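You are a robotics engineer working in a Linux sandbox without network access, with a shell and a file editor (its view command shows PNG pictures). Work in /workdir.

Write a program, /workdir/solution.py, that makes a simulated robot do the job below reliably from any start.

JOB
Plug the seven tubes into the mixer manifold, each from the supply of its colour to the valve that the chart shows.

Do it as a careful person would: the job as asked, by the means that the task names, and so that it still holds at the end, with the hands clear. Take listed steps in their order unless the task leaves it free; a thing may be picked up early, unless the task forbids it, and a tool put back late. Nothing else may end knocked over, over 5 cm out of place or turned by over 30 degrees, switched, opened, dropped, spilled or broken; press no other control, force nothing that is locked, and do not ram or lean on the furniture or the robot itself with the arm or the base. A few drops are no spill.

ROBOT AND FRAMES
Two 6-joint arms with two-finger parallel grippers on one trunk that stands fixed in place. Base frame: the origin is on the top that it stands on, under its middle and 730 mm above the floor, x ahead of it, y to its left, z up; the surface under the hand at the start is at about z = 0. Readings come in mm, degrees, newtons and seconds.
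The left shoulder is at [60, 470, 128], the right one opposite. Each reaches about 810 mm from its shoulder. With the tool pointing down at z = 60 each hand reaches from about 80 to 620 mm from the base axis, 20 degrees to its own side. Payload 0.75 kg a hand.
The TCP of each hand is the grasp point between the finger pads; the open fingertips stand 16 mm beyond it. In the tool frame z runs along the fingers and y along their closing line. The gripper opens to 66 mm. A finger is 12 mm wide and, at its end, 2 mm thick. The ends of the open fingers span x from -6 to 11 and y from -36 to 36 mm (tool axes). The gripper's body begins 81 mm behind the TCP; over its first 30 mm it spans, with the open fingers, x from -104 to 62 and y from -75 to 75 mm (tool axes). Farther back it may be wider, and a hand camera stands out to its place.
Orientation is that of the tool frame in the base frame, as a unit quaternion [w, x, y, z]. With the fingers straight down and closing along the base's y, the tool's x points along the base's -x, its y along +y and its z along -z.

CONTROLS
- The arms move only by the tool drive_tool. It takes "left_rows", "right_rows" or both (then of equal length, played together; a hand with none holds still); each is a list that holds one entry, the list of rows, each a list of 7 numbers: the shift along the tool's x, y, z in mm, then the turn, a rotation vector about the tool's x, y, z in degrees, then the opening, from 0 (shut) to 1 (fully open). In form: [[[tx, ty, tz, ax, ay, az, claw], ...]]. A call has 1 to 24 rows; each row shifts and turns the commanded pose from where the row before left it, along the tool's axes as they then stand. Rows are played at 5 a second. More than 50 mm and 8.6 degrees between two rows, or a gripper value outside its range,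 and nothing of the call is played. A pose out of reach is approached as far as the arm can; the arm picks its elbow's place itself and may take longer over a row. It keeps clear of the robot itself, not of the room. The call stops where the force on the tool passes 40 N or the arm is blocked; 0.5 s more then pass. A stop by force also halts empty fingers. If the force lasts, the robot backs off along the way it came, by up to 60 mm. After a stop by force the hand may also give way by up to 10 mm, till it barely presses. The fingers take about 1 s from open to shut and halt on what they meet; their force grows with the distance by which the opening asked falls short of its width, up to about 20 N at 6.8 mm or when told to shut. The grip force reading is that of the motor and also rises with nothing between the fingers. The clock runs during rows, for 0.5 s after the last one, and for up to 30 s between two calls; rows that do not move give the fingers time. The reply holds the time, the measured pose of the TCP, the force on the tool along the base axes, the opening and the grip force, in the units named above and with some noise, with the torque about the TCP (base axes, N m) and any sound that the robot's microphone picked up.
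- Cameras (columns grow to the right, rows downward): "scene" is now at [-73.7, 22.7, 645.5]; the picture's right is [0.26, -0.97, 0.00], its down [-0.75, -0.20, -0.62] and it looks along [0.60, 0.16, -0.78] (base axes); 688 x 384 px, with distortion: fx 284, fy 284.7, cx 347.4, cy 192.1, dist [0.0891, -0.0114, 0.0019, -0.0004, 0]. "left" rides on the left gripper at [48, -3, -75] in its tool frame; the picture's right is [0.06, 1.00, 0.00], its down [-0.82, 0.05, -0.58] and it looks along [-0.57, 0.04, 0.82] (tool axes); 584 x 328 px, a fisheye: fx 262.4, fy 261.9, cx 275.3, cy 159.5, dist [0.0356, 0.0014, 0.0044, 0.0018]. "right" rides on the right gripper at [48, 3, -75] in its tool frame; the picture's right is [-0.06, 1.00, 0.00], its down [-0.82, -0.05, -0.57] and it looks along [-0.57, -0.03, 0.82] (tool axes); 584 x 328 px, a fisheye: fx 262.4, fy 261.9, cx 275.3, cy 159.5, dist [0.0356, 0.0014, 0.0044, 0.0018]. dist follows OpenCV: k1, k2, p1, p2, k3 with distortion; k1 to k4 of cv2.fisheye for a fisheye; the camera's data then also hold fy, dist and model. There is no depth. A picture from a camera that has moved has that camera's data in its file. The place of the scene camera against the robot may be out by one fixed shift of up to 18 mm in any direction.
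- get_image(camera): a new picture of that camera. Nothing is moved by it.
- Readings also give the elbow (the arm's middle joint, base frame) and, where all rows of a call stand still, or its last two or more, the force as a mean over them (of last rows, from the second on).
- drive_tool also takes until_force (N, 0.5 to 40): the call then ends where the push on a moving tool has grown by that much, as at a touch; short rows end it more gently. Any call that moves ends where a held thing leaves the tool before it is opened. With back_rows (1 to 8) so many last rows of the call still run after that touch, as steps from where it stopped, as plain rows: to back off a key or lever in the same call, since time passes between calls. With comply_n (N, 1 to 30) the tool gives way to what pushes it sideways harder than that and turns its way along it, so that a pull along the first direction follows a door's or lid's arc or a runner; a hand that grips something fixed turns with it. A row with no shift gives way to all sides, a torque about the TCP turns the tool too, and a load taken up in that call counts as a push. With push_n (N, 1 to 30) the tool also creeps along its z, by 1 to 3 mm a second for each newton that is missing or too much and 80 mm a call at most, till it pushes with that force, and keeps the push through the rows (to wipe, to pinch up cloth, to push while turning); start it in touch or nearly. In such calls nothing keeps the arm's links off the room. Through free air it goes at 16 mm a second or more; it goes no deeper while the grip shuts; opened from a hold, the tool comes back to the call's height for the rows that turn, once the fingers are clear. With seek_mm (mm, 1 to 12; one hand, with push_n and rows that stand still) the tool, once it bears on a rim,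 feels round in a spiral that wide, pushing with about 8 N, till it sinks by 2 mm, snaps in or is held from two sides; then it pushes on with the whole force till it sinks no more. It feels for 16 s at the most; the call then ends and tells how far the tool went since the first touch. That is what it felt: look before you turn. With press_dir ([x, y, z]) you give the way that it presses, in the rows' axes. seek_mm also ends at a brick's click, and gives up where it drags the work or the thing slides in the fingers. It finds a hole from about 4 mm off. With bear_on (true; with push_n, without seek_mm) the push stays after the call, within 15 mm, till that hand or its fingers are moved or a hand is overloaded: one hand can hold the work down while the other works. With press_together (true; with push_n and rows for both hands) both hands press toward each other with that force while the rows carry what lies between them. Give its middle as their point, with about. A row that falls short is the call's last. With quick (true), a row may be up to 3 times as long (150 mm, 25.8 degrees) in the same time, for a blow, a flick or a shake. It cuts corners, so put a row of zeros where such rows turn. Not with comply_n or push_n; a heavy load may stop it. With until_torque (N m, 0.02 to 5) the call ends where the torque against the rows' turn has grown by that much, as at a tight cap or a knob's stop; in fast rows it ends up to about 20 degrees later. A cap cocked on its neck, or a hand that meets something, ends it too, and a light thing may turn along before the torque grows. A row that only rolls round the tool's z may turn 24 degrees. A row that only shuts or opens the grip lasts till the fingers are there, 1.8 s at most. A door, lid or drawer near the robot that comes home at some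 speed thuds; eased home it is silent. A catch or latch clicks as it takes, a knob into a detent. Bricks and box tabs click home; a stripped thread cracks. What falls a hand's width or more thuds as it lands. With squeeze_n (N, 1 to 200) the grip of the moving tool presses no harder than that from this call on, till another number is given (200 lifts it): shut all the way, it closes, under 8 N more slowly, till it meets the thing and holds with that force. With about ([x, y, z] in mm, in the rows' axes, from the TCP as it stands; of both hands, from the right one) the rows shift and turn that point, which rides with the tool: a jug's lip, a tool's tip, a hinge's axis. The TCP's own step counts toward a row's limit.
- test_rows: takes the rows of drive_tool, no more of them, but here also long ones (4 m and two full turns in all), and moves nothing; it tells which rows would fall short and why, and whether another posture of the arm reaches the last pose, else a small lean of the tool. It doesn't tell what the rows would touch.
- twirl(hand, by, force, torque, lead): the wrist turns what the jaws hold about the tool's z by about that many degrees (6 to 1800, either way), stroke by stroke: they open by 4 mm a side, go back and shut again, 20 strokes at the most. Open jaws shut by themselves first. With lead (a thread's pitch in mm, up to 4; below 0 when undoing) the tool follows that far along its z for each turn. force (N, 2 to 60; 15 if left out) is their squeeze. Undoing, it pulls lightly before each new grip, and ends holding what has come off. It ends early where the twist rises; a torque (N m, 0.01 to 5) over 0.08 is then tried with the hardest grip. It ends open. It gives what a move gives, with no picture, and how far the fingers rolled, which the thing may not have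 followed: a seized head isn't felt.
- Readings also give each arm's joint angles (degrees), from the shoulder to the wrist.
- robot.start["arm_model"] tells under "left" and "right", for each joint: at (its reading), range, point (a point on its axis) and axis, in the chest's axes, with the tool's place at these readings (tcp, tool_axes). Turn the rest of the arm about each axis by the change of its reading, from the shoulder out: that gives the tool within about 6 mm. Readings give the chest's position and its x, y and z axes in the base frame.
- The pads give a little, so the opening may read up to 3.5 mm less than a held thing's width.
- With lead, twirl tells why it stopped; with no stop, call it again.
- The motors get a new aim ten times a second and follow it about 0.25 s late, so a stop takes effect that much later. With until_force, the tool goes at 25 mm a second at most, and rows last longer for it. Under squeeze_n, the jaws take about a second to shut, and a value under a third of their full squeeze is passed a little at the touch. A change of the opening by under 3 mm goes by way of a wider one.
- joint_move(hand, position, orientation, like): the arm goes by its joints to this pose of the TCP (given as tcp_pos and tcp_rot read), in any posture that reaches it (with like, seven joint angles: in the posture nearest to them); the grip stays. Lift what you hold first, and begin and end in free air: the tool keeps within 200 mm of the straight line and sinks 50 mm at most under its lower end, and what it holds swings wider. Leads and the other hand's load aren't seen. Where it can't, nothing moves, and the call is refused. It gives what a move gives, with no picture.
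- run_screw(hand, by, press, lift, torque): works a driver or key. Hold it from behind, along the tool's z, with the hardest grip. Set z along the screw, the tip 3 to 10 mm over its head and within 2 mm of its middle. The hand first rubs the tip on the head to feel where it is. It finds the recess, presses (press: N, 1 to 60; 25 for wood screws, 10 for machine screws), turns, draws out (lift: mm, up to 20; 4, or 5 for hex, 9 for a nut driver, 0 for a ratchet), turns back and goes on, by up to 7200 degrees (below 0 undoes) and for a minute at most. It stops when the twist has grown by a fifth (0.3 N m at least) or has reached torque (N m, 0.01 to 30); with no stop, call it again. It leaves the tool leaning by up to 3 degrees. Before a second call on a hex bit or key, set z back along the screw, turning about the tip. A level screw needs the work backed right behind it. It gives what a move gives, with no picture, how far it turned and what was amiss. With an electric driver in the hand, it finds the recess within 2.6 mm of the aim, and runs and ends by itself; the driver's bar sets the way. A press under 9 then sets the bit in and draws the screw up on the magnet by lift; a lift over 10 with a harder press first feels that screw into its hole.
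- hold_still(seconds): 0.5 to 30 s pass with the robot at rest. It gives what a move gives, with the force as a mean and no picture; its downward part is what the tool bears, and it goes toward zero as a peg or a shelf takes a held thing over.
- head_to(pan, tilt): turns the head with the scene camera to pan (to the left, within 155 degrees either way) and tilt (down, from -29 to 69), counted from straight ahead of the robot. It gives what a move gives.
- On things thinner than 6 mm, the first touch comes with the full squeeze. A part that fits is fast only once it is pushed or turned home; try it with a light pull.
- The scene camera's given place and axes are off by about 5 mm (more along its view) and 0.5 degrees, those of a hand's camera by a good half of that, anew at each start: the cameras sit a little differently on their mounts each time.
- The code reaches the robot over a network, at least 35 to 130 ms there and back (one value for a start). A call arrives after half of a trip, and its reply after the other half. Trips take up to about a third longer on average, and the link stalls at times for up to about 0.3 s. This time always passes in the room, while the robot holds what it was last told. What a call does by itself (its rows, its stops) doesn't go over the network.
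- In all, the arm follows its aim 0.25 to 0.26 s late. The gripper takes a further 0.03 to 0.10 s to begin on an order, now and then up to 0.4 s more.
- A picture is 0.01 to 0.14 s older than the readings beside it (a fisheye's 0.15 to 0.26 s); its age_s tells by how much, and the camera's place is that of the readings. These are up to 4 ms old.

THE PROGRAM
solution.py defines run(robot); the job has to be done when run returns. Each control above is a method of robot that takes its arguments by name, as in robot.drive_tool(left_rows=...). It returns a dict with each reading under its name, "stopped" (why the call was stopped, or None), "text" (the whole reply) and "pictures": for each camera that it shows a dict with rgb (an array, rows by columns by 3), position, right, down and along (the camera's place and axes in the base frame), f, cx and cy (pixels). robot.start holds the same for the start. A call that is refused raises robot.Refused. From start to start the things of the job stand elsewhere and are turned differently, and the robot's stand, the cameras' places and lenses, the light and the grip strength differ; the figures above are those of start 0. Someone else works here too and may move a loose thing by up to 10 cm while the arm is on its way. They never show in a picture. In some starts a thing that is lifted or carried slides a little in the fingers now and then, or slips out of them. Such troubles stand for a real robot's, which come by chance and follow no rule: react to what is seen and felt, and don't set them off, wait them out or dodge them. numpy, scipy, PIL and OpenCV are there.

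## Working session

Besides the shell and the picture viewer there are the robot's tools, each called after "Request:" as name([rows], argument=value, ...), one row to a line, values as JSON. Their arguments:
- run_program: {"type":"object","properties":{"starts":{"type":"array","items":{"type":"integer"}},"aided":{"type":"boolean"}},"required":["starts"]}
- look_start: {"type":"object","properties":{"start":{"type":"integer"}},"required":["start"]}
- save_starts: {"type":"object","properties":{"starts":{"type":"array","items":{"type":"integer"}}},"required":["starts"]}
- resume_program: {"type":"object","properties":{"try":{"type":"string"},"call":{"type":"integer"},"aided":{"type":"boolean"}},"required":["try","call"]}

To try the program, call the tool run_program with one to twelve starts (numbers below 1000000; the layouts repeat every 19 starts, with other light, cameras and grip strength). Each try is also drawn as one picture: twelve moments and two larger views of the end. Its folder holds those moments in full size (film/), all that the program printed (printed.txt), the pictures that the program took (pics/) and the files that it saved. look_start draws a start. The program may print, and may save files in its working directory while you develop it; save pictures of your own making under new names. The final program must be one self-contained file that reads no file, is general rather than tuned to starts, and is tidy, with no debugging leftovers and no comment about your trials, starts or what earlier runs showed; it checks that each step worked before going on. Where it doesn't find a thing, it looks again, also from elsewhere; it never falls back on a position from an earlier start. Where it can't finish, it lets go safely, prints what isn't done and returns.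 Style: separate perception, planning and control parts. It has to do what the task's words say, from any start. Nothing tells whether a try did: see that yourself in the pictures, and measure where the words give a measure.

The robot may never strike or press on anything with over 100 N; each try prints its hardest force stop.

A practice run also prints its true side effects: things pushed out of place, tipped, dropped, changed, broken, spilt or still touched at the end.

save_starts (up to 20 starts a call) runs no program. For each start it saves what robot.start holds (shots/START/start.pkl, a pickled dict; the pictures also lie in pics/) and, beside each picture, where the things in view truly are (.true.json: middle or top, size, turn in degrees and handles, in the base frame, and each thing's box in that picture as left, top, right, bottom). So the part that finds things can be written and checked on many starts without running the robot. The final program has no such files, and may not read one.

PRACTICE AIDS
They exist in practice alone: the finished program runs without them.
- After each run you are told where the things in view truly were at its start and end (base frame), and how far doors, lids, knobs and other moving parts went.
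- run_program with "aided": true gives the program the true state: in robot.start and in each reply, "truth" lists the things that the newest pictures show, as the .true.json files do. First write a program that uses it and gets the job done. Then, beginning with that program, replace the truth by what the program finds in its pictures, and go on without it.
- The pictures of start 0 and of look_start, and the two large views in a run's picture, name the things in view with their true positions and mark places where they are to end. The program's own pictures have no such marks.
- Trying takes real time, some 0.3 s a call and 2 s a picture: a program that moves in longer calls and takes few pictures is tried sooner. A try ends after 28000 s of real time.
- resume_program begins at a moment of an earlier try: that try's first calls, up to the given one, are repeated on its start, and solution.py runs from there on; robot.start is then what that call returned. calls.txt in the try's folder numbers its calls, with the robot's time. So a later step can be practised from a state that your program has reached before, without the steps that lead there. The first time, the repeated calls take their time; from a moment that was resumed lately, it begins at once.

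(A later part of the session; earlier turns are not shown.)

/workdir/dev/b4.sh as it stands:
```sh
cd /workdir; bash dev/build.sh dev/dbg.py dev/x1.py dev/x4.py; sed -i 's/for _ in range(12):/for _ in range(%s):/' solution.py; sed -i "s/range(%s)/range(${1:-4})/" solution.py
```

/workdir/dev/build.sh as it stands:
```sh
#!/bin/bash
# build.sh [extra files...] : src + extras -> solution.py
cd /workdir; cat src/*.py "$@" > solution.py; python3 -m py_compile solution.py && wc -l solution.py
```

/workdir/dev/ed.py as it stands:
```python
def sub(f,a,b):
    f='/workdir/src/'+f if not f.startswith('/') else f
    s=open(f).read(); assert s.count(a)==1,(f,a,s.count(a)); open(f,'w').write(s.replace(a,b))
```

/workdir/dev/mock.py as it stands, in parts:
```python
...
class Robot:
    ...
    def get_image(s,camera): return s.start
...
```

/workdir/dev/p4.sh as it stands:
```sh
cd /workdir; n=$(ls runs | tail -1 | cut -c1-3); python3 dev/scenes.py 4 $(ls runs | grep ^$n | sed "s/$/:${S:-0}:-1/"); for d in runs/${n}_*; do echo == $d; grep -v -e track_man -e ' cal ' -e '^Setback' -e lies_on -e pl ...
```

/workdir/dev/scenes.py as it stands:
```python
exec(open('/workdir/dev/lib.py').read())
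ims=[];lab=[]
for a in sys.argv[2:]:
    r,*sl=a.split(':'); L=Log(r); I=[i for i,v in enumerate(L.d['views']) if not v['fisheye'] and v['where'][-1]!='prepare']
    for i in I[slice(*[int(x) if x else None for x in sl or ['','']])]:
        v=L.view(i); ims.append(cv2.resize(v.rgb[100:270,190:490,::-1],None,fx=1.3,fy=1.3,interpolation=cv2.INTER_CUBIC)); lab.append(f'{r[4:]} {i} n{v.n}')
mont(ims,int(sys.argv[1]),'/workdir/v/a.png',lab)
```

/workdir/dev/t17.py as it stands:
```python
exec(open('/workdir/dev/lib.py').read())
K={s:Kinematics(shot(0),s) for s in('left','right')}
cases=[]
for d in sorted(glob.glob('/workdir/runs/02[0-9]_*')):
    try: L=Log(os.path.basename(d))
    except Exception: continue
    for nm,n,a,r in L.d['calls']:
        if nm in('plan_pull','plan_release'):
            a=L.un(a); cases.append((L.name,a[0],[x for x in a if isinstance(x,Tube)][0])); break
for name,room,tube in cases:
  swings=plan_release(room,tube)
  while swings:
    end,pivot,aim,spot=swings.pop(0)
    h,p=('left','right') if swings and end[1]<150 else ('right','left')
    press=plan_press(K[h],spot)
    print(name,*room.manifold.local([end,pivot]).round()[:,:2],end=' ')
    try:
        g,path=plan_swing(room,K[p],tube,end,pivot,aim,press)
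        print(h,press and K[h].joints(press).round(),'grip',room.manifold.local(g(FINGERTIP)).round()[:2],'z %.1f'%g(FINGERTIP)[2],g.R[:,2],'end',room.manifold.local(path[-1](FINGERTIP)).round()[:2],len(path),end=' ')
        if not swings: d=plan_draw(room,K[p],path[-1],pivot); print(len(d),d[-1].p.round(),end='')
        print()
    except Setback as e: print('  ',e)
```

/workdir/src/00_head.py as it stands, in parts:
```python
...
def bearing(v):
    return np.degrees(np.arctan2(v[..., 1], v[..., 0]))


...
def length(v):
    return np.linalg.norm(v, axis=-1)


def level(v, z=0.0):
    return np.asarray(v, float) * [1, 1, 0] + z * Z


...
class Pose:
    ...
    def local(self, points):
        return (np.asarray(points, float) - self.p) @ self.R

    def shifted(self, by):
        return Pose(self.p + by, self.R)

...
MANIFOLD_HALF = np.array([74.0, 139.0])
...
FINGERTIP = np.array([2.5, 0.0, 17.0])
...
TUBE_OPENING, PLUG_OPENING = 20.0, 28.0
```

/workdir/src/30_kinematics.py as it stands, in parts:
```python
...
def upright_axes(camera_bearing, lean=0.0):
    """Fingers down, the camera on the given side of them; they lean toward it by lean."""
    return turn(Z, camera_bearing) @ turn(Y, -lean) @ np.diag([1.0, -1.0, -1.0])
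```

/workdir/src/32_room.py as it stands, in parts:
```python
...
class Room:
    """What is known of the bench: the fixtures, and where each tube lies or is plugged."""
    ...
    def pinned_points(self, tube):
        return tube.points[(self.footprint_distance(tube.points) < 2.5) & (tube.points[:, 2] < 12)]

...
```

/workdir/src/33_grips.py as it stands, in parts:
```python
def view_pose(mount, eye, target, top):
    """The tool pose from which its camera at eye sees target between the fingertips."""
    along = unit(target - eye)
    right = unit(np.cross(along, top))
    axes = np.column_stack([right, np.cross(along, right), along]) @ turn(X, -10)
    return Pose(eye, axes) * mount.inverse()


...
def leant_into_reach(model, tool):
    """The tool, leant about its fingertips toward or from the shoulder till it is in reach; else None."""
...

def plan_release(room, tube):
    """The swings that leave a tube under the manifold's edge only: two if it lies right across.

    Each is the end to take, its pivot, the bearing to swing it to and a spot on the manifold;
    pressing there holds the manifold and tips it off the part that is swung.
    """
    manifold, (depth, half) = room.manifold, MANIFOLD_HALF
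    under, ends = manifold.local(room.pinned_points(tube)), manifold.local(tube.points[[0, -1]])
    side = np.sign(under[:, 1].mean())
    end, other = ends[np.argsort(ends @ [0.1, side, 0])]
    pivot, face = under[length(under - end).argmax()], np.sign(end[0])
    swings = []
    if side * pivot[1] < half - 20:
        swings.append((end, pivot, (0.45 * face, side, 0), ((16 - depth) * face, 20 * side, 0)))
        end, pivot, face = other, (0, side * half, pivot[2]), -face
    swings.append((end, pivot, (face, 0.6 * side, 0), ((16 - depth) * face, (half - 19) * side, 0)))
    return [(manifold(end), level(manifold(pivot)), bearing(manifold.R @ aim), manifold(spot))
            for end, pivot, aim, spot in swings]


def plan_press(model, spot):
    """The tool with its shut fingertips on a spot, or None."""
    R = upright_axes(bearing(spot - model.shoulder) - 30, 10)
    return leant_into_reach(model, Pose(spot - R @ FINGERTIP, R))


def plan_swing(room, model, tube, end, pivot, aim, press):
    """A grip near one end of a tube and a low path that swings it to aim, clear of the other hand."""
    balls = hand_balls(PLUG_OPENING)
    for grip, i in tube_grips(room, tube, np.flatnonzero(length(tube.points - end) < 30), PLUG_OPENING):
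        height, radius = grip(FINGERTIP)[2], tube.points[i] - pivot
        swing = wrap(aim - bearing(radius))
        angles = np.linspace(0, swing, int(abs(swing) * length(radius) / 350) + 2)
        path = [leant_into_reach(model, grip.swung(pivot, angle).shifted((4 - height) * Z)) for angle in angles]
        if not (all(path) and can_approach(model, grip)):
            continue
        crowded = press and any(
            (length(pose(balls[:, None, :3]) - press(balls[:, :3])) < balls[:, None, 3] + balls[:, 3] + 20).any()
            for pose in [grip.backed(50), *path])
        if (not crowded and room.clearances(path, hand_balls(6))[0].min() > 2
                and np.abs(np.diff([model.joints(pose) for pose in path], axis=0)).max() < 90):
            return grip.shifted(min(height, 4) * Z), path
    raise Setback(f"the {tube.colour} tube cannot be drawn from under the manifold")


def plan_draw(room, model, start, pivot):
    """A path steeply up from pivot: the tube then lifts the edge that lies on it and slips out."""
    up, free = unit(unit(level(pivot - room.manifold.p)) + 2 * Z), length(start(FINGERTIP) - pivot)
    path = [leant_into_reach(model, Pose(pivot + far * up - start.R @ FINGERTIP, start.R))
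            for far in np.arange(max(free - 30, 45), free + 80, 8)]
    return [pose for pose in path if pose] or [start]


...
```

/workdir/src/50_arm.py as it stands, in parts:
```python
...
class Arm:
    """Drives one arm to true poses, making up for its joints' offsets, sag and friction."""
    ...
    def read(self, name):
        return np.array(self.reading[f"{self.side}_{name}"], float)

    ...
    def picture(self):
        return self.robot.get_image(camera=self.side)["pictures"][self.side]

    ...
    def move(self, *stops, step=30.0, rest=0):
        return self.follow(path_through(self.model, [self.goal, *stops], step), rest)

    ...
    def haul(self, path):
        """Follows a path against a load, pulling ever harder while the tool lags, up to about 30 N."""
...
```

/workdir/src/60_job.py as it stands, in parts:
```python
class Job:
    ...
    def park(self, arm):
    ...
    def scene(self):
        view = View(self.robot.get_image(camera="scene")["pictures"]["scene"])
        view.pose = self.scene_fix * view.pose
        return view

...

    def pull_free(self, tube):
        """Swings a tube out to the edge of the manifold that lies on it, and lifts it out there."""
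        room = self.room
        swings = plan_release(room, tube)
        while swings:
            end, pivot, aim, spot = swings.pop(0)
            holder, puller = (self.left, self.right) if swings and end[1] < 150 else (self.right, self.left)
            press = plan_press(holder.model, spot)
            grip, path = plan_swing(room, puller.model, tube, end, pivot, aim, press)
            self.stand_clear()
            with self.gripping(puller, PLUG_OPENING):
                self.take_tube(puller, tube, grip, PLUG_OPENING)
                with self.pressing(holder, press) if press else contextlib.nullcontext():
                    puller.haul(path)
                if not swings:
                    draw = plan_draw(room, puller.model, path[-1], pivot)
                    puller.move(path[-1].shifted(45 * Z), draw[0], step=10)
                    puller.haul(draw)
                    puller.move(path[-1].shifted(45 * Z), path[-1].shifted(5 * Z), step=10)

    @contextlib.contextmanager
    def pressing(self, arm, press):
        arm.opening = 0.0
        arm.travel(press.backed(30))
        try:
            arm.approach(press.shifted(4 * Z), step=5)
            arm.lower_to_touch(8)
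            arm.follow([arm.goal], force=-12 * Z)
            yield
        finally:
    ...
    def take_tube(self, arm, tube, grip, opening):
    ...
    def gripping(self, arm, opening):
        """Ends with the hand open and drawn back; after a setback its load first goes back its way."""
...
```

Request:
run_program(starts=[46,33], aided=true)

```text
start 46: the program ran to its end; ended at 182 s after 115 calls; force stops 0; side effects: none; picture: runs/029_start46/film.png
truly, at the start (base frame, mm): brown tube middle [220.0, 338.0, 6.0]; brown plug middle [109.0, 288.0, 7.0], turned 114.0 degrees; brown plug middle [331.0, 388.0, 8.0], turned 115.0 degrees; white tube middle [267.0, -118.0, 6.0]; white plug middle [160.0, -176.0, 7.0], turned 118.0 degrees; white plug middle [374.0, -58.0, 8.0], turned 120.0 degrees; yellow tube middle [409.0, 530.0, 5.0]; yellow plug middle [287.0, 522.0, 7.0], turned 94.0 degrees; yellow plug middle [531.0, 538.0, 7.0], turned 94.0 degrees; green tube middle [329.0, 115.0, 6.0]; green plug middle [207.0, 115.0, 21.0], turned 89.0 degrees; green plug middle [453.0, 115.0, 18.0], turned 94.0 degrees; orange tube middle [315.0, 374.0, 5.0]; orange plug middle [193.0, 379.0, 7.0], turned 88.0 degrees; orange plug middle [437.0, 369.0, 7.0], turned 88.0 degrees; blue tube middle [331.0, -79.0, 5.0]
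truly, at the end (base frame, mm): brown tube middle [220.0, 338.0, 6.0]; brown plug middle [109.0, 288.0, 7.0], turned 114.0 degrees; brown plug middle [331.0, 388.0, 8.0], turned 115.0 degrees; white tube middle [267.0, -118.0, 6.0]; white plug middle [160.0, -176.0, 7.0], turned 118.0 degrees; white plug middle [374.0, -58.0, 8.0], turned 120.0 degrees; yellow tube middle [409.0, 530.0, 5.0]; yellow plug middle [287.0, 522.0, 7.0], turned 94.0 degrees; yellow plug middle [531.0, 538.0, 7.0], turned 94.0 degrees; green tube middle [353.0, 56.0, 4.0]; green plug middle [314.0, -42.0, 9.0], turned -175.0 degrees; green plug middle [457.0, 115.0, 8.0], turned 107.0 degrees; orange tube middle [315.0, 374.0, 5.0]; orange plug middle [193.0, 379.0, 7.0], turned 88.0 degrees; orange plug middle [437.0, 369.0, 7.0], turned 88.0 degrees; blue tube middle [331.0, -79.0, 5.0]

start 33: the program ran to its end; ended at 226 s after 126 calls; force stops 1, the hardest at 40 N; side effects: none; picture: runs/029_start33/film.png
truly, at the start (base frame, mm): brown tube middle [288.0, 309.0, 30.0]; brown plug middle [224.0, 210.0, 11.0], turned 138.0 degrees; brown plug middle [355.0, 407.0, 11.0], turned 152.0 degrees; white tube middle [405.0, -131.0, 5.0]; white plug middle [284.0, -126.0, 7.0], turned 87.0 degrees; white plug middle [527.0, -137.0, 7.0], turned 87.0 degrees; yellow tube middle [307.0, 474.0, 5.0]; yellow plug middle [192.0, 433.0, 7.0], turned 110.0 degrees; yellow plug middle [422.0, 516.0, 7.0], turned 110.0 degrees; green tube middle [375.0, 18.0, 24.0]; green plug middle [266.0, 69.0, 43.0], turned 67.0 degrees; green plug middle [486.0, -30.0, 9.0], turned 69.0 degrees; orange tube middle [382.0, 397.0, 5.0]; orange plug middle [261.0, 406.0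, 8.0], turned 84.0 degrees; orange plug middle [504.0, 390.0, 7.0], turned 88.0 degrees; blue tube middle [362.0, 10.0, 4.0]
truly, at the end (base frame, mm): brown tube middle [409.0, 485.0, 7.0]; brown plug middle [293.0, 446.0, 8.0], turned -70.0 degrees; brown plug middle [526.0, 520.0, 8.0], turned -75.0 degrees; white tube middle [405.0, -131.0, 5.0]; white plug middle [284.0, -126.0, 7.0], turned 87.0 degrees; white plug middle [527.0, -137.0, 7.0], turned 87.0 degrees; yellow tube middle [307.0, 474.0, 5.0]; yellow plug middle [192.0, 433.0, 7.0], turned 110.0 degrees; yellow plug middle [422.0, 516.0, 7.0], turned 110.0 degrees; green tube middle [344.0, -60.0, 8.0]; green plug middle [233.0, -110.0, 8.0], turned -66.0 degrees; green plug middle [455.0, -9.0, 8.0], turned -65.0 degrees; orange tube middle [382.0, 397.0, 6.0]; orange plug middle [261.0, 406.0, 8.0], turned 85.0 degrees; orange plug middle [504.0, 390.0, 7.0], turned 88.0 degrees; blue tube middle [363.0, 0.0, 4.0]
```

```bash
cd /workdir && bash dev/p4.sh 3
```

```text
== runs/029_start33
[82 158] plan_release blue [465. 71. 3.] [408. 40. 0.] -33.0 [283. 66. 34.] M [346.1 183.7 33.6] -2
[82 158] plan_swing grip [459.8 67.8 17. ] z [ 0. 0. -10.] end [455.3 9.7 20.3]
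[99 188] l [459.8 67.8 21. ] F [-2.5 2.1 -2.2] w 13.6 o [-0.6 0.9 20. ]
[102 191] l [465.7 51.7 21. ] F [-7.9 7.4 -1.2] w 13.6 o [ 0.3 0.5 18.6]
[105 194] l [464.8 38. 19.9] F [-4.5 4.7 0.4] w 13.6 o [-0.4 0.1 18.4]
[108 196] l [461.8 24. 19.4] F [-5.8 7.1 -0.9] w 13.6 o [ 0.5 0.6 18.2]
[111 199] l [455.6 10.4 20.1] F [-7.9 8.5 -0.1] w 13.6 o [-0.5 1.1 18.3]
[114 201] l [455.3 9.7 20.3] F [-4.7 8.3 0.8] w 13.6 o [-0.3 -0.1 19.6]
[120 214]  the left arm fell short: stopped in row 8 (left hand): the force on the tool passed its limit at 40 N (the readings are from after the stop); the commanded pos
[126 224] real 184.08088326454163
 
== runs/029_start46
[40 80] plan_release green [221. 113. 4.] [409. 111. 0.] -117.0 [397. 167. 34.] [452. 113. 11.] [334. 50. 0.] -33.0 [277. 71. 36.] M [339.5 189. 33.5] -2
[40 80] plan_swing grip [226.2 113.6 21. ] z [ 5. 0.2 -8.7] end [327.8 -52.9 20. ]
[57 108] r [226.2 113.6 20. ] F [ 0.9 8.3 -1.7] w 12.6 o [-1.2 1.4 19.8]
[60 110] r [226.9 94.9 20. ] F [ 2.2 12.8 -2.8] w 12.6 o [-1. 2. 20.8]
[63 113] r [229.4 76.4 20. ] F [ 4.2 14.1 -4.4] w 12.6 o [-0.3 1.3 20.4]
[66 116] r [234.7 61.3 19.5] F [ 5.5 17.3 -7.4] w 12.6 o [ 0.4 0.4 19.3]
[69 118] r [241.6 44.9 19.2] F [ 7.3 20.6 -8.2] w 12.6 o [ 0.2 0.1 18.8]
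[72 121] r [248.6 30.9 19.1] F [ 7.8 28.3 -9.6] w 12.6 o [ 3. -1.8 15.8]
[75 123] r [255.3 21.9 20.7] F [ 8.1 27.9 -11.4] w 12.6 o [ 3.9 -3.4 16. ]
[78 126] r [260.2 15.8 21.9] F [ 6.1 20.9 -9.2] w 12.6 o [ 3. -6. 15.5]
[81 129] r [268.2 4.7 21.9] F [ 6.3 26.7 -9.5] w 12.6 o [ 1.8 -3.5 17. ]
[84 131] r [269. 5.3 23.3] F [ 6.6 23.6 -10.8] w 12.6 o [ 4.6 -3.6 14.4]
[87 134] r [283. -7.6 21.7] F [ 1.7 25.4 -10.3] w 12.6 o [ 5.6 -6. 16.3]
[90 136] r [303.7 -25.5 21.9] F [ 1.4 21.9 -8.7] w 12.6 o [ 3.8 -4.5 15.1]
[93 139] r [319.9 -42.8 21.8] F [ 4.4 28.6 -11.4] w 12.6 o [ 3.9 -5.5 16.8]
[99 149] plan_swing grip [440.5 111.8 27.3] z [ 0. 0. -10.] end [434.6 -16.5 21.2]
[102 156]  the green tube has moved [42.3 36.9 0. 63.7 1.6 82.4 45.2]
[115 180] real 162.07291555404663
 
```

View /workdir/v/a.png

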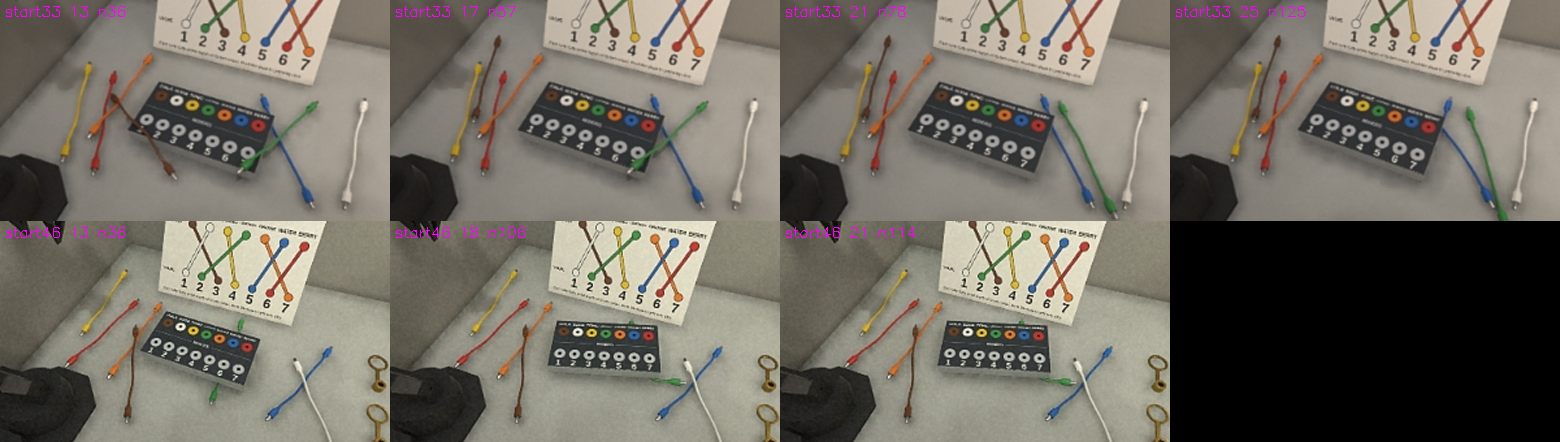

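```bash
cd /workdir && python3 - <<'E'
import re
p='src/33_grips.py'; s=open(p).read()
a=s.index('def plan_release'); b=s.index('def plan_swing')
s=s[:a]+'''def plan_release(room, tube):
    """Swings (end, pivot, bearing) that leave a tube under a corner of the manifold, by its longer end.

    A tube that lies right across is walked there, first one end and then the other.
    """
    manifold = room.manifold
    exits, ends = manifold.local(room.pinned_points(tube)[[0, -1]]), manifold.local(tube.points[[0, -1]])
    longer = length(ends - exits).argmax()
    face, side = np.sign(exits[longer, :2])
    swings = [(ends[longer], exits[longer], ends[longer] - exits[longer])]
    if np.ptp(exits[:, 0]) > 1.5 * MANIFOLD_HALF[0]:
        swings = [(ends[longer], exits[1 - longer], (face, 0.42 * side, 0)),
                  (ends[1 - longer], exits[longer] + 40 * side * Y, (-face, 0.65 * side, 0))]
    return [(manifold(end), level(manifold(pivot)), bearing(manifold.R @ aim)) for end, pivot, aim in swings]


def plan_press(room, model, pivot):
    """The tool with its shut fingertips on the manifold's corner next to pivot; None if out of reach."""
    spot = room.manifold(np.sign(room.manifold.local(pivot)) * np.append(MANIFOLD_HALF - 19, 0))
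    R = upright_axes(bearing(spot - model.shoulder) - 30, 10)
    return leant_into_reach(model, Pose(spot - R @ FINGERTIP, R))


'''+s[b:]
open(p,'w').write(s)
p='src/60_job.py'; s=open(p).read()
a=s.index('    def pull_free'); b=s.index('    @contextlib.contextmanager\n    def pressing')
s=s[:a]+'''    def pull_free(self, tube):
        """Brings a tube out from under the manifold, which the right hand holds down meanwhile."""
        arm, room = self.left, self.room
        swings = plan_release(room, tube)
        for number, (end, pivot, aim) in enumerate(swings, 1):
            press = plan_press(room, self.right.model, pivot) if len(swings) > 1 else None
            grip, path = plan_swing(room, arm.model, tube, end, pivot, aim, press)
            self.park(self.right)
            with self.gripping(arm, PLUG_OPENING):
                self.take_tube(arm, tube, grip, PLUG_OPENING)
                with self.pressing(self.right, press) if press else contextlib.nullcontext():
                    arm.haul(path)
                if number == len(swings):
                    draw = plan_draw(room, arm.model, path[-1], pivot)
                    arm.move(draw[0], step=10)
                    arm.haul(draw)
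                    arm.move(path[-1].shifted(45 * Z), path[-1].shifted(5 * Z), step=10)

'''+s[b:]
open(p,'w').write(s)
p='dev/t17.py'; s=open(p).read()
s=s.replace("end,pivot,aim,spot=swings.pop(0)","end,pivot,aim=swings.pop(0)").replace("('left','right') if swings and end[1]<150 else ","").replace("plan_press(K[h],spot)","plan_press(room,K[h],pivot) if two else None").replace("  while swings","  two=len(swings)>1\n  while swings").replace("02[0-9]_","02[3-9]_")
open(p,'w').write(s)
E
python3 dev/t17.py; bash dev/b4.sh 4
```

```text
023_start27 [114. -72.] [-76. -76.] right [  69.   47.   51.   -6.   74. -147.] grip [103. -73.] z 17.6 [ 0.  0. -1.] end [  89. -146.] 14 
023_start27 [-115.  -79.] [  72. -115.]    the green tube cannot be drawn from under the manifold
023_start8 [115. -72.] [-76. -78.] right [  69.   47.   51.   -6.   74. -147.] grip [102. -73.] z 11.3 [ 0.  0. -1.] end [  88. -147.] 14 
023_start8 [-114.  -80.] [  73. -115.] right [  60.   51.   45.   -6.   66. -146.] grip [-107.  -80.] z 11.0 [ 0.51 -0.17 -0.84] end [ -81. -215.] 25 13 [459. -20. 234.]
024_start8 [117. -72.] [-75. -77.] right [  70.   45.   54.   -6.   72. -147.] grip [104. -73.] z 10.1 [ 0.  0. -1.] end [  90. -147.] 14 
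024_start8 [-114.  -80.] [  76. -115.] right [  60.   48.   50.   -6.   63. -146.] grip [-107.  -80.] z 10.8 [ 0.51 -0.17 -0.84] end [ -80. -216.] 25 13 [456. -26. 236.]
025_start33 [ -68. -247.] [  67. -141.] right None grip [ -56. -237.] z 0.0 [ 0.  0. -1.] end [ -56. -237.] 2 12 [438. -43. 206.]
025_start46 [115. -71.] [-75. -78.] right [  70.   45.   54.   -6.   72. -147.] grip [103. -73.] z 11.1 [ 0.  0. -1.] end [  89. -147.] 14 
025_start46 [-113.  -80.] [  71. -115.] right [  60.   48.   51.   -6.   63. -146.] grip [-106.  -79.] z 11.8 [ 0.51 -0.18 -0.84] end [ -81. -214.] 25 14 [448. -30. 239.]
026_start46 [116. -72.] [-75. -77.] right [  70.   45.   54.   -6.   72. -147.] grip [103. -73.] z 10.9 [ 0.  0. -1.] end [  89. -146.] 14 
026_start46 [-114.  -80.] [  72. -115.] right [  60.   48.   51.   -6.   63. -146.] grip [-106.  -79.] z 8.7 [ 0.51 -0.18 -0.84] end [ -80. -214.] 25 14 [450. -30. 239.]
027_start33 [ -67. -246.] [  69. -141.] right None grip [ -55. -236.] z 0.0 [ 0.  0. -1.] end [ -55. -237.] 2 11 [437. -40. 199.]
027_start46 [116. -72.] [-75. -77.] right [  70.   45.   54.   -6.   72. -147.] grip [102. -73.] z 10.0 [ 0.  0. -1.] end [  88. -146.] 14 
027_start46 [-114.  -80.] [  70. -115.] right [  60.   48.   50.   -6.   63. -146.] grip [-106.  -79.] z 8.7 [ 0.51 -0.18 -0.84] end [ -81. -213.] 24 14 [448. -29. 238.]
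028_start33 [ -67. -244.] [  68. -141.] right None grip [ -54. -235.] z 0.0 [ 0.  0. -1.] end [ -55. -235.] 2 12 [437. -42. 204.]
028_start46 [116. -72.] [-76. -77.] right [  70.   45.   55.   -6.   72. -147.] grip [102. -73.] z 13.5 [ 0.  0. -1.] end [  89. -146.] 14 
028_start46 [-112.  -80.] [  67. -114.] right [  61.   48.   51.   -6.   63. -146.] grip [-106.  -79.] z 12.7 [ 0.51 -0.18 -0.84] end [ -81. -211.] 24 14 [441. -29. 235.]
029_start33 [ -67. -244.] [  67. -141.] right None grip [ -55. -235.] z 0.0 [ 0.  0. -1.] end [ -55. -235.] 2 12 [438. -42. 204.]
029_start46 [115. -71.] [-75. -77.] right [  70.   45.   55.   -6.   72. -147.] grip [102. -73.] z 10.3 [ 0.  0. -1.] end [  88. -146.] 14 
029_start46 [-115.  -80.] [  73. -115.] right [  61.   48.   51.   -6.   63. -146.] grip [-106.  -79.] z 8.7 [ 0.51 -0.18 -0.84] end [ -80. -214.] 25 14 [451. -29. 239.]
1856 solution.py
```

```bash
cd /workdir && python3 - <<'E'
exec(open('dev/ed.py').read())
sub('33_grips.py','''    longer = length(ends - exits).argmax()
    face, side = np.sign(exits[longer, :2])
    swings = [(ends[longer], exits[longer], ends[longer] - exits[longer])]
    if np.ptp(exits[:, 0]) > 1.5 * MANIFOLD_HALF[0]:
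        swings = [(ends[longer], exits[1 - longer], (face, 0.42 * side, 0)),
                  (ends[1 - longer], exits[longer] + 40 * side * Y, (-face, 0.65 * side, 0))]
''','''    if np.ptp(exits[:, 0]) > 1.5 * MANIFOLD_HALF[0]:
        (front, back), aside = np.argsort(ends[:, 0]), np.sign(exits[0]) * Y
        swings = [(ends[front], exits[back], 0.42 * aside - X), (ends[back], exits[front] + 40 * aside, 0.65 * aside + X)]
    else:
        longer = length(ends - exits).argmax()
        swings = [(ends[longer], exits[longer], ends[longer] - exits[longer])]
''')
E
python3 dev/t17.py | grep -v start33; bash dev/b4.sh 4
```

```text
023_start27 [-115.  -79.] [ 72. -75.] right [  60.   51.   45.   -6.   66. -146.] grip [-103.  -78.] z 11.8 [ 0.5   0.04 -0.87] end [ -90. -143.] 12 
023_start27 [114. -72.] [ -76. -116.] right [  69.   47.   51.   -6.   74. -147.] grip [103. -73.] z 17.6 [ 0.  0. -1.] end [  79. -217.] 26 14 [202. -16. 248.]
023_start8 [-114.  -80.] [ 73. -75.] right [  60.   51.   45.   -6.   66. -146.] grip [-103.  -79.] z 9.9 [ 0.5   0.04 -0.87] end [ -90. -144.] 12 
023_start8 [115. -72.] [ -76. -118.] right [  69.   47.   51.   -6.   74. -147.] grip [102. -73.] z 11.3 [ 0.  0. -1.] end [  78. -218.] 26 14 [203. -17. 247.]
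024_start8 [-114.  -80.] [ 76. -75.] right [  60.   48.   50.   -6.   63. -146.] grip [-105.  -79.] z 9.2 [ 0.5   0.03 -0.87] end [ -91. -145.] 13 
024_start8 [117. -72.] [ -75. -117.] right [  70.   45.   54.   -6.   72. -147.] grip [104. -73.] z 10.1 [ 0.  0. -1.] end [  79. -218.] 26 14 [194. -20. 248.]
025_start46 [-113.  -80.] [ 71. -75.] right [  60.   48.   51.   -6.   63. -146.] grip [-104.  -79.] z 10.3 [ 0.5   0.03 -0.87] end [ -91. -143.] 12 
025_start46 [115. -71.] [ -75. -118.] right [  70.   45.   54.   -6.   72. -147.] grip [103. -73.] z 11.1 [ 0.  0. -1.] end [  79. -218.] 26 14 [194. -20. 248.]
026_start46 [-114.  -80.] [ 72. -75.] right [  60.   48.   51.   -6.   63. -146.] grip [-104.  -79.] z 9.0 [ 0.5   0.03 -0.87] end [ -91. -143.] 12 
026_start46 [116. -72.] [ -75. -117.] right [  70.   45.   54.   -6.   72. -147.] grip [103. -73.] z 10.9 [ 0.  0. -1.] end [  78. -217.] 26 14 [194. -19. 247.]
027_start46 [-114.  -80.] [ 70. -75.] right [  60.   48.   50.   -6.   63. -146.] grip [-104.  -79.] z 5.0 [ 0.5   0.03 -0.87] end [ -91. -143.] 12 
027_start46 [116. -72.] [ -75. -117.] right [  70.   45.   54.   -6.   72. -147.] grip [102. -73.] z 10.0 [ 0.  0. -1.] end [  78. -216.] 26 14 [196. -19. 246.]
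028_start46 [-112.  -80.] [ 67. -74.] right [  61.   48.   51.   -6.   63. -146.] grip [-104.  -79.] z 11.2 [ 0.5   0.03 -0.87] end [ -91. -141.] 12 
028_start46 [116. -72.] [ -76. -117.] right [  70.   45.   55.   -6.   72. -147.] grip [102. -73.] z 13.5 [ 0.  0. -1.] end [  78. -217.] 26 14 [193. -19. 247.]
029_start46 [-115.  -80.] [ 73. -75.] right [  61.   48.   51.   -6.   63. -146.] grip [-104.  -79.] z 5.0 [ 0.5   0.02 -0.87] end [ -90. -143.] 12 
029_start46 [115. -71.] [ -75. -117.] right [  70.   45.   55.   -6.   72. -147.] grip [102. -73.] z 10.3 [ 0.  0. -1.] end [  78. -217.] 26 14 [195. -19. 246.]
1856 solution.py
```

Request:
run_program(starts=[46,33], aided=true)

```text
start 46: the program ran to its end; ended at 447 s after 297 calls; force stops 1, the hardest at 40 N; side effects: none; picture: runs/030_start46/film.png
truly, at the start (base frame, mm): brown tube middle [220.0, 338.0, 6.0]; brown plug middle [109.0, 288.0, 7.0], turned 114.0 degrees; brown plug middle [331.0, 388.0, 8.0], turned 115.0 degrees; white tube middle [267.0, -118.0, 6.0]; white plug middle [160.0, -176.0, 7.0], turned 118.0 degrees; white plug middle [374.0, -58.0, 8.0], turned 120.0 degrees; yellow tube middle [409.0, 530.0, 5.0]; yellow plug middle [287.0, 522.0, 7.0], turned 94.0 degrees; yellow plug middle [531.0, 538.0, 7.0], turned 94.0 degrees; green tube middle [329.0, 115.0, 6.0]; green plug middle [207.0, 115.0, 21.0], turned 89.0 degrees; green plug middle [453.0, 115.0, 18.0], turned 94.0 degrees; orange tube middle [315.0, 374.0, 5.0]; orange plug middle [193.0, 379.0, 7.0], turned 88.0 degrees; orange plug middle [437.0, 369.0, 7.0], turned 88.0 degrees; blue tube middle [331.0, -79.0, 5.0]
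truly, at the end (base frame, mm): brown tube middle [220.0, 338.0, 6.0]; brown plug middle [109.0, 288.0, 7.0], turned 114.0 degrees; brown plug middle [331.0, 388.0, 8.0], turned 115.0 degrees; white tube middle [273.0, -122.0, 6.0]; white plug middle [163.0, -175.0, 7.0], turned 116.0 degrees; white plug middle [383.0, -68.0, 8.0], turned 116.0 degrees; yellow tube middle [409.0, 530.0, 5.0]; yellow plug middle [287.0, 522.0, 7.0], turned 94.0 degrees; yellow plug middle [531.0, 538.0, 7.0], turned 94.0 degrees; green tube middle [165.0, 1.0, 6.0]; green plug middle [83.0, 91.0, 7.0], turned 47.0 degrees; green plug middle [197.0, -98.0, 10.0], turned -31.0 degrees; orange tube middle [315.0, 374.0, 5.0]; orange plug middle [193.0, 379.0, 7.0], turned 88.0 degrees; orange plug middle [437.0, 369.0, 7.0], turned 88.0 degrees; blue tube middle [338.0, -91.0, 5.0]

start 33: the program ran to its end; ended at 219 s after 118 calls; force stops 1, the hardest at 40 N; side effects: none; picture: runs/030_start33/film.png
truly, at the start (base frame, mm): brown tube middle [288.0, 309.0, 30.0]; brown plug middle [224.0, 210.0, 11.0], turned 138.0 degrees; brown plug middle [355.0, 407.0, 11.0], turned 152.0 degrees; white tube middle [405.0, -131.0, 5.0]; white plug middle [284.0, -126.0, 7.0], turned 87.0 degrees; white plug middle [527.0, -137.0, 7.0], turned 87.0 degrees; yellow tube middle [307.0, 474.0, 5.0]; yellow plug middle [192.0, 433.0, 7.0], turned 110.0 degrees; yellow plug middle [422.0, 516.0, 7.0], turned 110.0 degrees; green tube middle [375.0, 18.0, 24.0]; green plug middle [266.0, 69.0, 43.0], turned 67.0 degrees; green plug middle [486.0, -30.0, 9.0], turned 69.0 degrees; orange tube middle [382.0, 397.0, 5.0]; orange plug middle [261.0, 406.0,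 8.0], turned 84.0 degrees; orange plug middle [504.0, 390.0, 7.0], turned 88.0 degrees; blue tube middle [362.0, 10.0, 4.0]
truly, at the end (base frame, mm): brown tube middle [409.0, 485.0, 7.0]; brown plug middle [293.0, 449.0, 8.0], turned -71.0 degrees; brown plug middle [527.0, 519.0, 8.0], turned -75.0 degrees; white tube middle [405.0, -131.0, 5.0]; white plug middle [284.0, -126.0, 7.0], turned 87.0 degrees; white plug middle [527.0, -137.0, 7.0], turned 87.0 degrees; yellow tube middle [307.0, 474.0, 5.0]; yellow plug middle [192.0, 433.0, 7.0], turned 110.0 degrees; yellow plug middle [422.0, 516.0, 7.0], turned 110.0 degrees; green tube middle [360.0, -37.0, 5.0]; green plug middle [257.0, -102.0, 8.0], turned -60.0 degrees; green plug middle [461.0, 32.0, 9.0], turned -51.0 degrees; orange tube middle [382.0, 397.0, 6.0]; orange plug middle [261.0, 406.0, 8.0], turned 85.0 degrees; orange plug middle [504.0, 390.0, 7.0], turned 88.0 degrees; blue tube middle [467.0, 22.0, 12.0]
```

```bash
cd /workdir && bash dev/p4.sh 3
```

```text
== runs/030_start33
[82 161] plan_release blue [269. -59. 3.] [407. 39. 0.] -144.0 M [345.3 183.2 33.3] -2
[82 161] plan_swing grip [279.8 -51.5 17. ] z [ 0. 0. -10.] end [279.8 -51.4 21. ]
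[91 175] l [279.8 -51.5 21. ] F [-0.3 1.6 -2. ] w 11.8 o [-0.7 -0.2 -0.6]
[94 178] l [279.8 -51.4 21. ] F [ 2.8 -6.9 -1.4] w 11.8 o [1. 0.8 0.9]
[97 180] l [280.3 -50.9 20.3] F [-3.1 7.3 -0.6] w 11.8 o [-0.2 -0.1 -0.7]
[101 187] l [424.3 -15. 137.9] F [-7. 7.5 -3.8] w 11.8 o [-0.8 0.5 0.6]
[104 190] l [427.2 -22.5 152.8] F [ -9.4 14. -13.6] w 11.8 o [-0.5 -0.7 -0.7]
[106 192]  the left arm fell short: stopped in row 2 (left hand): the force on the tool passed its limit at 40 N (the readings are from after the stop); the commanded pos
[109 199] heard: thud
[115 210] plan_release blue [563. -45. 3.] [411. 39. 0.] -29.0 M [345.3 183.2 33.3] -2
[115 210]  the blue tube cannot be drawn from under the manifold [ 44.4 19.3 0. 86.1 -1.2 33. -166.4]
[118 218] real 177.50630235671997
 
== runs/030_start46
[40 80] plan_release green [223. 114. 5.] [410. 112. 0.] -159.0 [454. 112. 10.] [259. 75. 0.] -35.0 M [340. 189.3 33.5] -2
[40 80] plan_swing grip [222.3 114. 18.5] z [ 5. 0.3 -8.7] end [234.4 45.3 17.5]
[58 109] l [222.3 114. 17.5] F [ 1.4 -1.1 -3.6] w 11.9 o [ 0.5 0.3 15.6]
[61 112] l [223. 95.5 17.3] F [-0.1 7.1 0.2] w 11.9 o [ 0.4 1.3 16.5]
[64 114] l [226.4 83.1 16.3] F [-0.7 8.6 1. ] w 11.9 o [ 0. 2.5 16.7]
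[67 116] l [231.3 65.2 16.1] F [-1.1 14.4 0.4] w 11.9 o [-0.3 0.6 16.3]
[70 119] l [235.9 47.5 16.9] F [-0.7 9.2 1.1] w 11.9 o [ 1.1 1.8 16.7]
[73 122] l [236.3 47.9 16.7] F [0.3 6.2 2.4] w 11.9 o [ 0.9 1.9 17.9]
[79 134] plan_swing grip [441.3 111.4 27.4] z [ 0. 0. -10.] end [408.7 -29.9 21.2]
[97 162] l [441.3 111.4 21. ] F [-0.3 0.4 5.8] w 13.3 o [ 1.2 5.4 17.9]
[100 165] l [443.7 94.3 21.2] F [-10. 9.3 5.2] w 13.3 o [ 1.4 5. 18.4]
[103 167] l [443.1 80.9 21.6] F [-12.3 12.8 4.4] w 13.6 o [ 1.9 4.4 17. ]
[106 170] l [440.6 62.8 21.5] F [-16.8 18.8 6.5] w 13.6 o [ 2. 4.3 17.5]
[109 173] l [435.6 45.9 21.4] F [-22. 26.7 8.7] w 13.9 o [ 0. 1.8 18.2]
[112 175] l [433.1 41.5 21.3] F [-15.3 22.2 8.6] w 13.9 o [ 0.7 4.1 17.8]
[115 178] l [428.7 33.4 20.4] F [-15. 26.1 7.3] w 13.9 o [-0.1 1.1 20.1]
[118 180] l [427.3 31.3 20.5] F [-9.6 20.1 8.7] w 13.9 o [-1.5 0.8 20.6]
[121 183] l [425.9 29.3 20.3] F [-6.7 22.8 6.7] w 13.6 o [ 0.1 -0.2 19.5]
[124 186] l [422. 23.9 20.2] F [-10.6 30.3 4.7] w 13.9 o [-0.8 -1.5 19.7]
[127 188] l [423.6 30. 20.1] F [ 3.4 -6.5 2. ] w 13.9 o [-2.8 -5. 20.2]
[132 202]  the left arm fell short: stopped in row 15 (left hand): the arm was blocked (hand on something outside); the commanded pose is now the measured one [58.4 35.5 
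[148 232] plan_release green [159. 104. 5.] [295. 55. 0.] 178.0 [353. 16. 8.] [166. 68. 0.] -57.0 M [303.8 189.9 33.4] -24
[148 232] plan_swing grip [156.5 108.3 23.6] z [ 2.7 -2.2 -9.4] end [146.7 62. 20.6]
[166 258] l [153.8 99.5 20.6] F [-2.4 11.4 9.1] w 14.3 o [ 1.2 4.1 17.7]
[169 261] l [154.6 89.3 20.5] F [ 2.5 17.6 5.3] w 13.9 o [ 1.3 3. 18.9]
[172 263] l [157.4 79.5 19.9] F [ 5.1 27.9 7.6] w 13.9 o [-1.5 -2.2 19.5]
[175 266] l [157.2 72.7 20.1] F [ 6.8 26.1 9.6] w 13.9 o [-1. -2.2 19.7]
[182 280] plan_swing grip [345.4 19.2 31.1] z [ 0. 0. -10.] end [264.3 -86.1 21.2]
[184 284]  the green tube has moved [56.5 39.2 0. 60.2 2.1 83.7 19.9]
[200 315] plan_release green [370. 21. 4.] [311. 41. 0.] -19.0 M [298.6 184.4 33.6] -20
[200 315] plan_swing grip [356.3 27. 23. ] z [ 0. 0. -10.] end [356. 26.2 21. ]
[213 332] l [356. 26.2 21. ] F [-4.6 7.2 -0.9] w 13.6 o [-0.5 0.9 0.8]
[216 335] l [356. 26.2 21. ] F [-3.9 6.7 -0.9] w 13.6 o [-0.3 0.1 0. ]
[220 340] l [317.8 27.1 38. ] F [ 3.8 -2.1 -3.5] w 13.6 o [-0.4 0.4 -0.3]
[223 342] l [317.2 22.4 44.2] F [ -3.6 11.8 -14. ] w 13.6 o [0. 0.1 1.1]
[226 345] l [314.5 8.8 65.6] F [ -3.8 14. -16. ] w 13.6 o [-1.1 0.5 -0.8]
[229 347] l [312.2 -13.3 126.6] F [ -5.7 10. -16.6] w 13.6 o [ 0.2 -0.2 0. ]
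[232 350] l [312.5 -12.3 103. ] F [ 2.3 -4.5 -13.9] w 13.6 o [-0.1 0.5 -0.4]
[252 388] plan_release green [311. -65. 6.] [237. 8. 0.] -45.0 M [283.2 144.6 34.1] -28
[252 388] plan_swing grip [303.5 -45.2 30.4] z [ 0. 0. -10.] end [296.9 -52.6 21. ]
[263 401] l [300.3 -49. 21. ] F [-1.2 6.3 0.1] w 5.8 o [-0.2 -0.3 0.7]
[266 403] l [296.9 -52.6 21. ] F [-3.7 11.4 0.7] w 5.4 o [ 0.6 0.9 -0.1]
[269 406] l [302.2 -47.4 19.5] F [-2.2 5.7 -0.3] w 5.4 o [ 0. -0.3 0.1]
[273 412] l [229.7 -19.1 59.3] F [ 0.1 8. -12.9] w 5.4 o [-0.3 0.2 -0.2]
[276 414] l [228.2 -20.3 63.4] F [ 1.7 10.6 -16.2] w 5.4 o [-0.1 0.5 -0.6]
[279 417] l [228.4 -30.7 85.9] F [ -2. 10.1 -18. ] w 5.4 o [-0.7 0.1 1.1]
[282 420] l [214.2 -50.5 126.3] F [ 3.6 -3.4 -13.4] w 5.4 o [ 0.1 0. -0.4]
[285 422]  the left arm fell short: stopped in row 2 (left hand): the force on the tool passed its limit at 40 N (the readings are from after the stop); the commanded pos
[297 447] real 409.88333916664124
 
```

View /workdir/v/a.png

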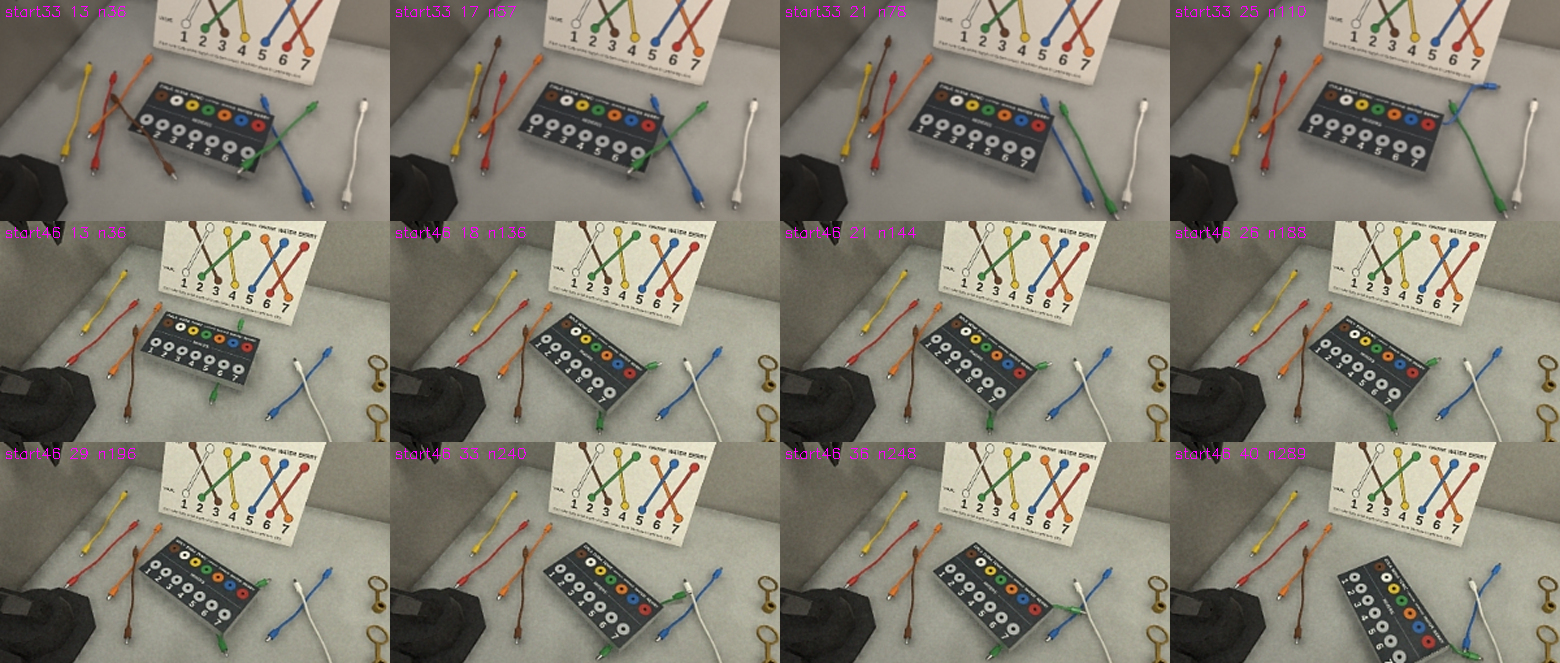

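```bash
cd /workdir && cat > dev/x5.py <<'E'
def run(robot):
    room=Room(); arm=Arm(robot,'right',room)
    arm.opening=66.0
    for eye in ((200,-130,110),(200,-110,60),(290,-100,60)):
        arm.move(view_pose(arm.mount,np.array(eye,float),np.array([265,55,45.]),-Z),rest=2)
        arm.picture()
    robot.get_image(camera='scene')
E
bash dev/build.sh dev/x5.py
```

```text
1773 solution.py
```

Request:
resume_program(try="030_start46", call=229, aided=true)

```text
start 46: the program crashed; ended at 363 s after 7 calls; force stops 0; side effects: mx tube lemonade b is still touched; mx manifold does not stay where it was left; mx tube lemonade a does not stay where it was left; mx tube lemonade b does not stay where it was left; picture: runs/031_start46/film.png
truly, at the start (base frame, mm): brown tube middle [220.0, 338.0, 6.0]; brown plug middle [109.0, 288.0, 7.0], turned 114.0 degrees; brown plug middle [331.0, 388.0, 8.0], turned 115.0 degrees; white tube middle [267.0, -118.0, 6.0]; white plug middle [160.0, -176.0, 7.0], turned 118.0 degrees; white plug middle [374.0, -58.0, 8.0], turned 120.0 degrees; yellow tube middle [409.0, 530.0, 5.0]; yellow plug middle [287.0, 522.0, 7.0], turned 94.0 degrees; yellow plug middle [531.0, 538.0, 7.0], turned 94.0 degrees; green tube middle [329.0, 115.0, 6.0]; green plug middle [207.0, 115.0, 21.0], turned 89.0 degrees; green plug middle [453.0, 115.0, 18.0], turned 94.0 degrees; orange tube middle [315.0, 374.0, 5.0]; orange plug middle [193.0, 379.0, 7.0], turned 88.0 degrees; orange plug middle [437.0, 369.0, 7.0], turned 88.0 degrees; blue tube middle [331.0, -79.0, 5.0]
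truly, at the end (base frame, mm): brown tube middle [220.0, 338.0, 6.0]; brown plug middle [109.0, 288.0, 7.0], turned 114.0 degrees; brown plug middle [331.0, 388.0, 8.0], turned 115.0 degrees; white tube middle [267.0, -118.0, 6.0]; white plug middle [160.0, -176.0, 7.0], turned 118.0 degrees; white plug middle [374.0, -58.0, 8.0], turned 120.0 degrees; yellow tube middle [409.0, 530.0, 5.0]; yellow plug middle [287.0, 522.0, 7.0], turned 94.0 degrees; yellow plug middle [531.0, 538.0, 7.0], turned 94.0 degrees; green tube middle [269.0, 29.0, 20.0]; green plug middle [158.0, 73.0, 7.0], turned 70.0 degrees; green plug middle [339.0, 7.0, 92.0], turned 68.0 degrees; orange tube middle [315.0, 374.0, 5.0]; orange plug middle [193.0, 379.0, 7.0], turned 88.0 degrees; orange plug middle [437.0, 369.0, 7.0], turned 88.0 degrees; blue tube middle [331.0, -79.0, 5.0]
Traceback (most recent call last):
  File "solution.py", line 1771, in run
    arm.move(view_pose(arm.mount,np.array(eye,float),np.array([265,55,45.]),-Z),rest=2)
    ~~~~~~~~^^^^^^^^^^^^^^^^^^^^^^^^^^^^^^^^^^^^^^^^^^^^^^^^^^^^^^^^^^^^^^^^^^^^^^^^^^^
  File "solution.py", line 1301, in move
    return self.follow(path_through(self.model, [self.goal, *stops], step), rest)
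           ~~~~~~~~~~~^^^^^^^^^^^^^^^^^^^^^^^^^^^^^^^^^^^^^^^^^^^^^^^^^^^^^^^^^^^
  File "solution.py", line 1298, in follow
    return self.play(aims + aims[-1:] * rest)
           ~~~~~~~~~^^^^^^^^^^^^^^^^^^^^^^^^^
  File "solution.py", line 1277, in play
    raise Setback(f"the {self.side} arm fell short: {why}")
<run_path>.Setback: the right arm fell short: out of reach
```

```bash
cd /workdir && d=runs/$(ls runs | tail -1); ls $d/pics | tail -12; python3 - $d <<'E'
import cv2,glob,sys,numpy as np
f=sorted(glob.glob(sys.argv[1]+'/pics/*right.png'))[-3:]
ims=[cv2.resize(cv2.imread(x)[::-1,::-1],None,fx=1.35,fy=1.35,interpolation=cv2.INTER_CUBIC) for x in f]
ims=[(255*(i/255.)**0.7).astype(np.uint8) for i in ims]
s=cv2.resize(cv2.imread(sorted(glob.glob(sys.argv[1]+'/pics/*scene.png'))[-1])[100:300,180:540],ims[0].shape[1::-1])
cv2.imwrite('v/a.png',np.vstack([np.hstack(ims[:2]),np.hstack([ims[2],s])]))
E
```

```text
265_right.json
265_right.png
268_right.json
268_right.png
270_right.json
270_right.pngTraceback (most recent call last):
  File "<stdin>", line 5, in <module>
IndexError: list index out of range
```

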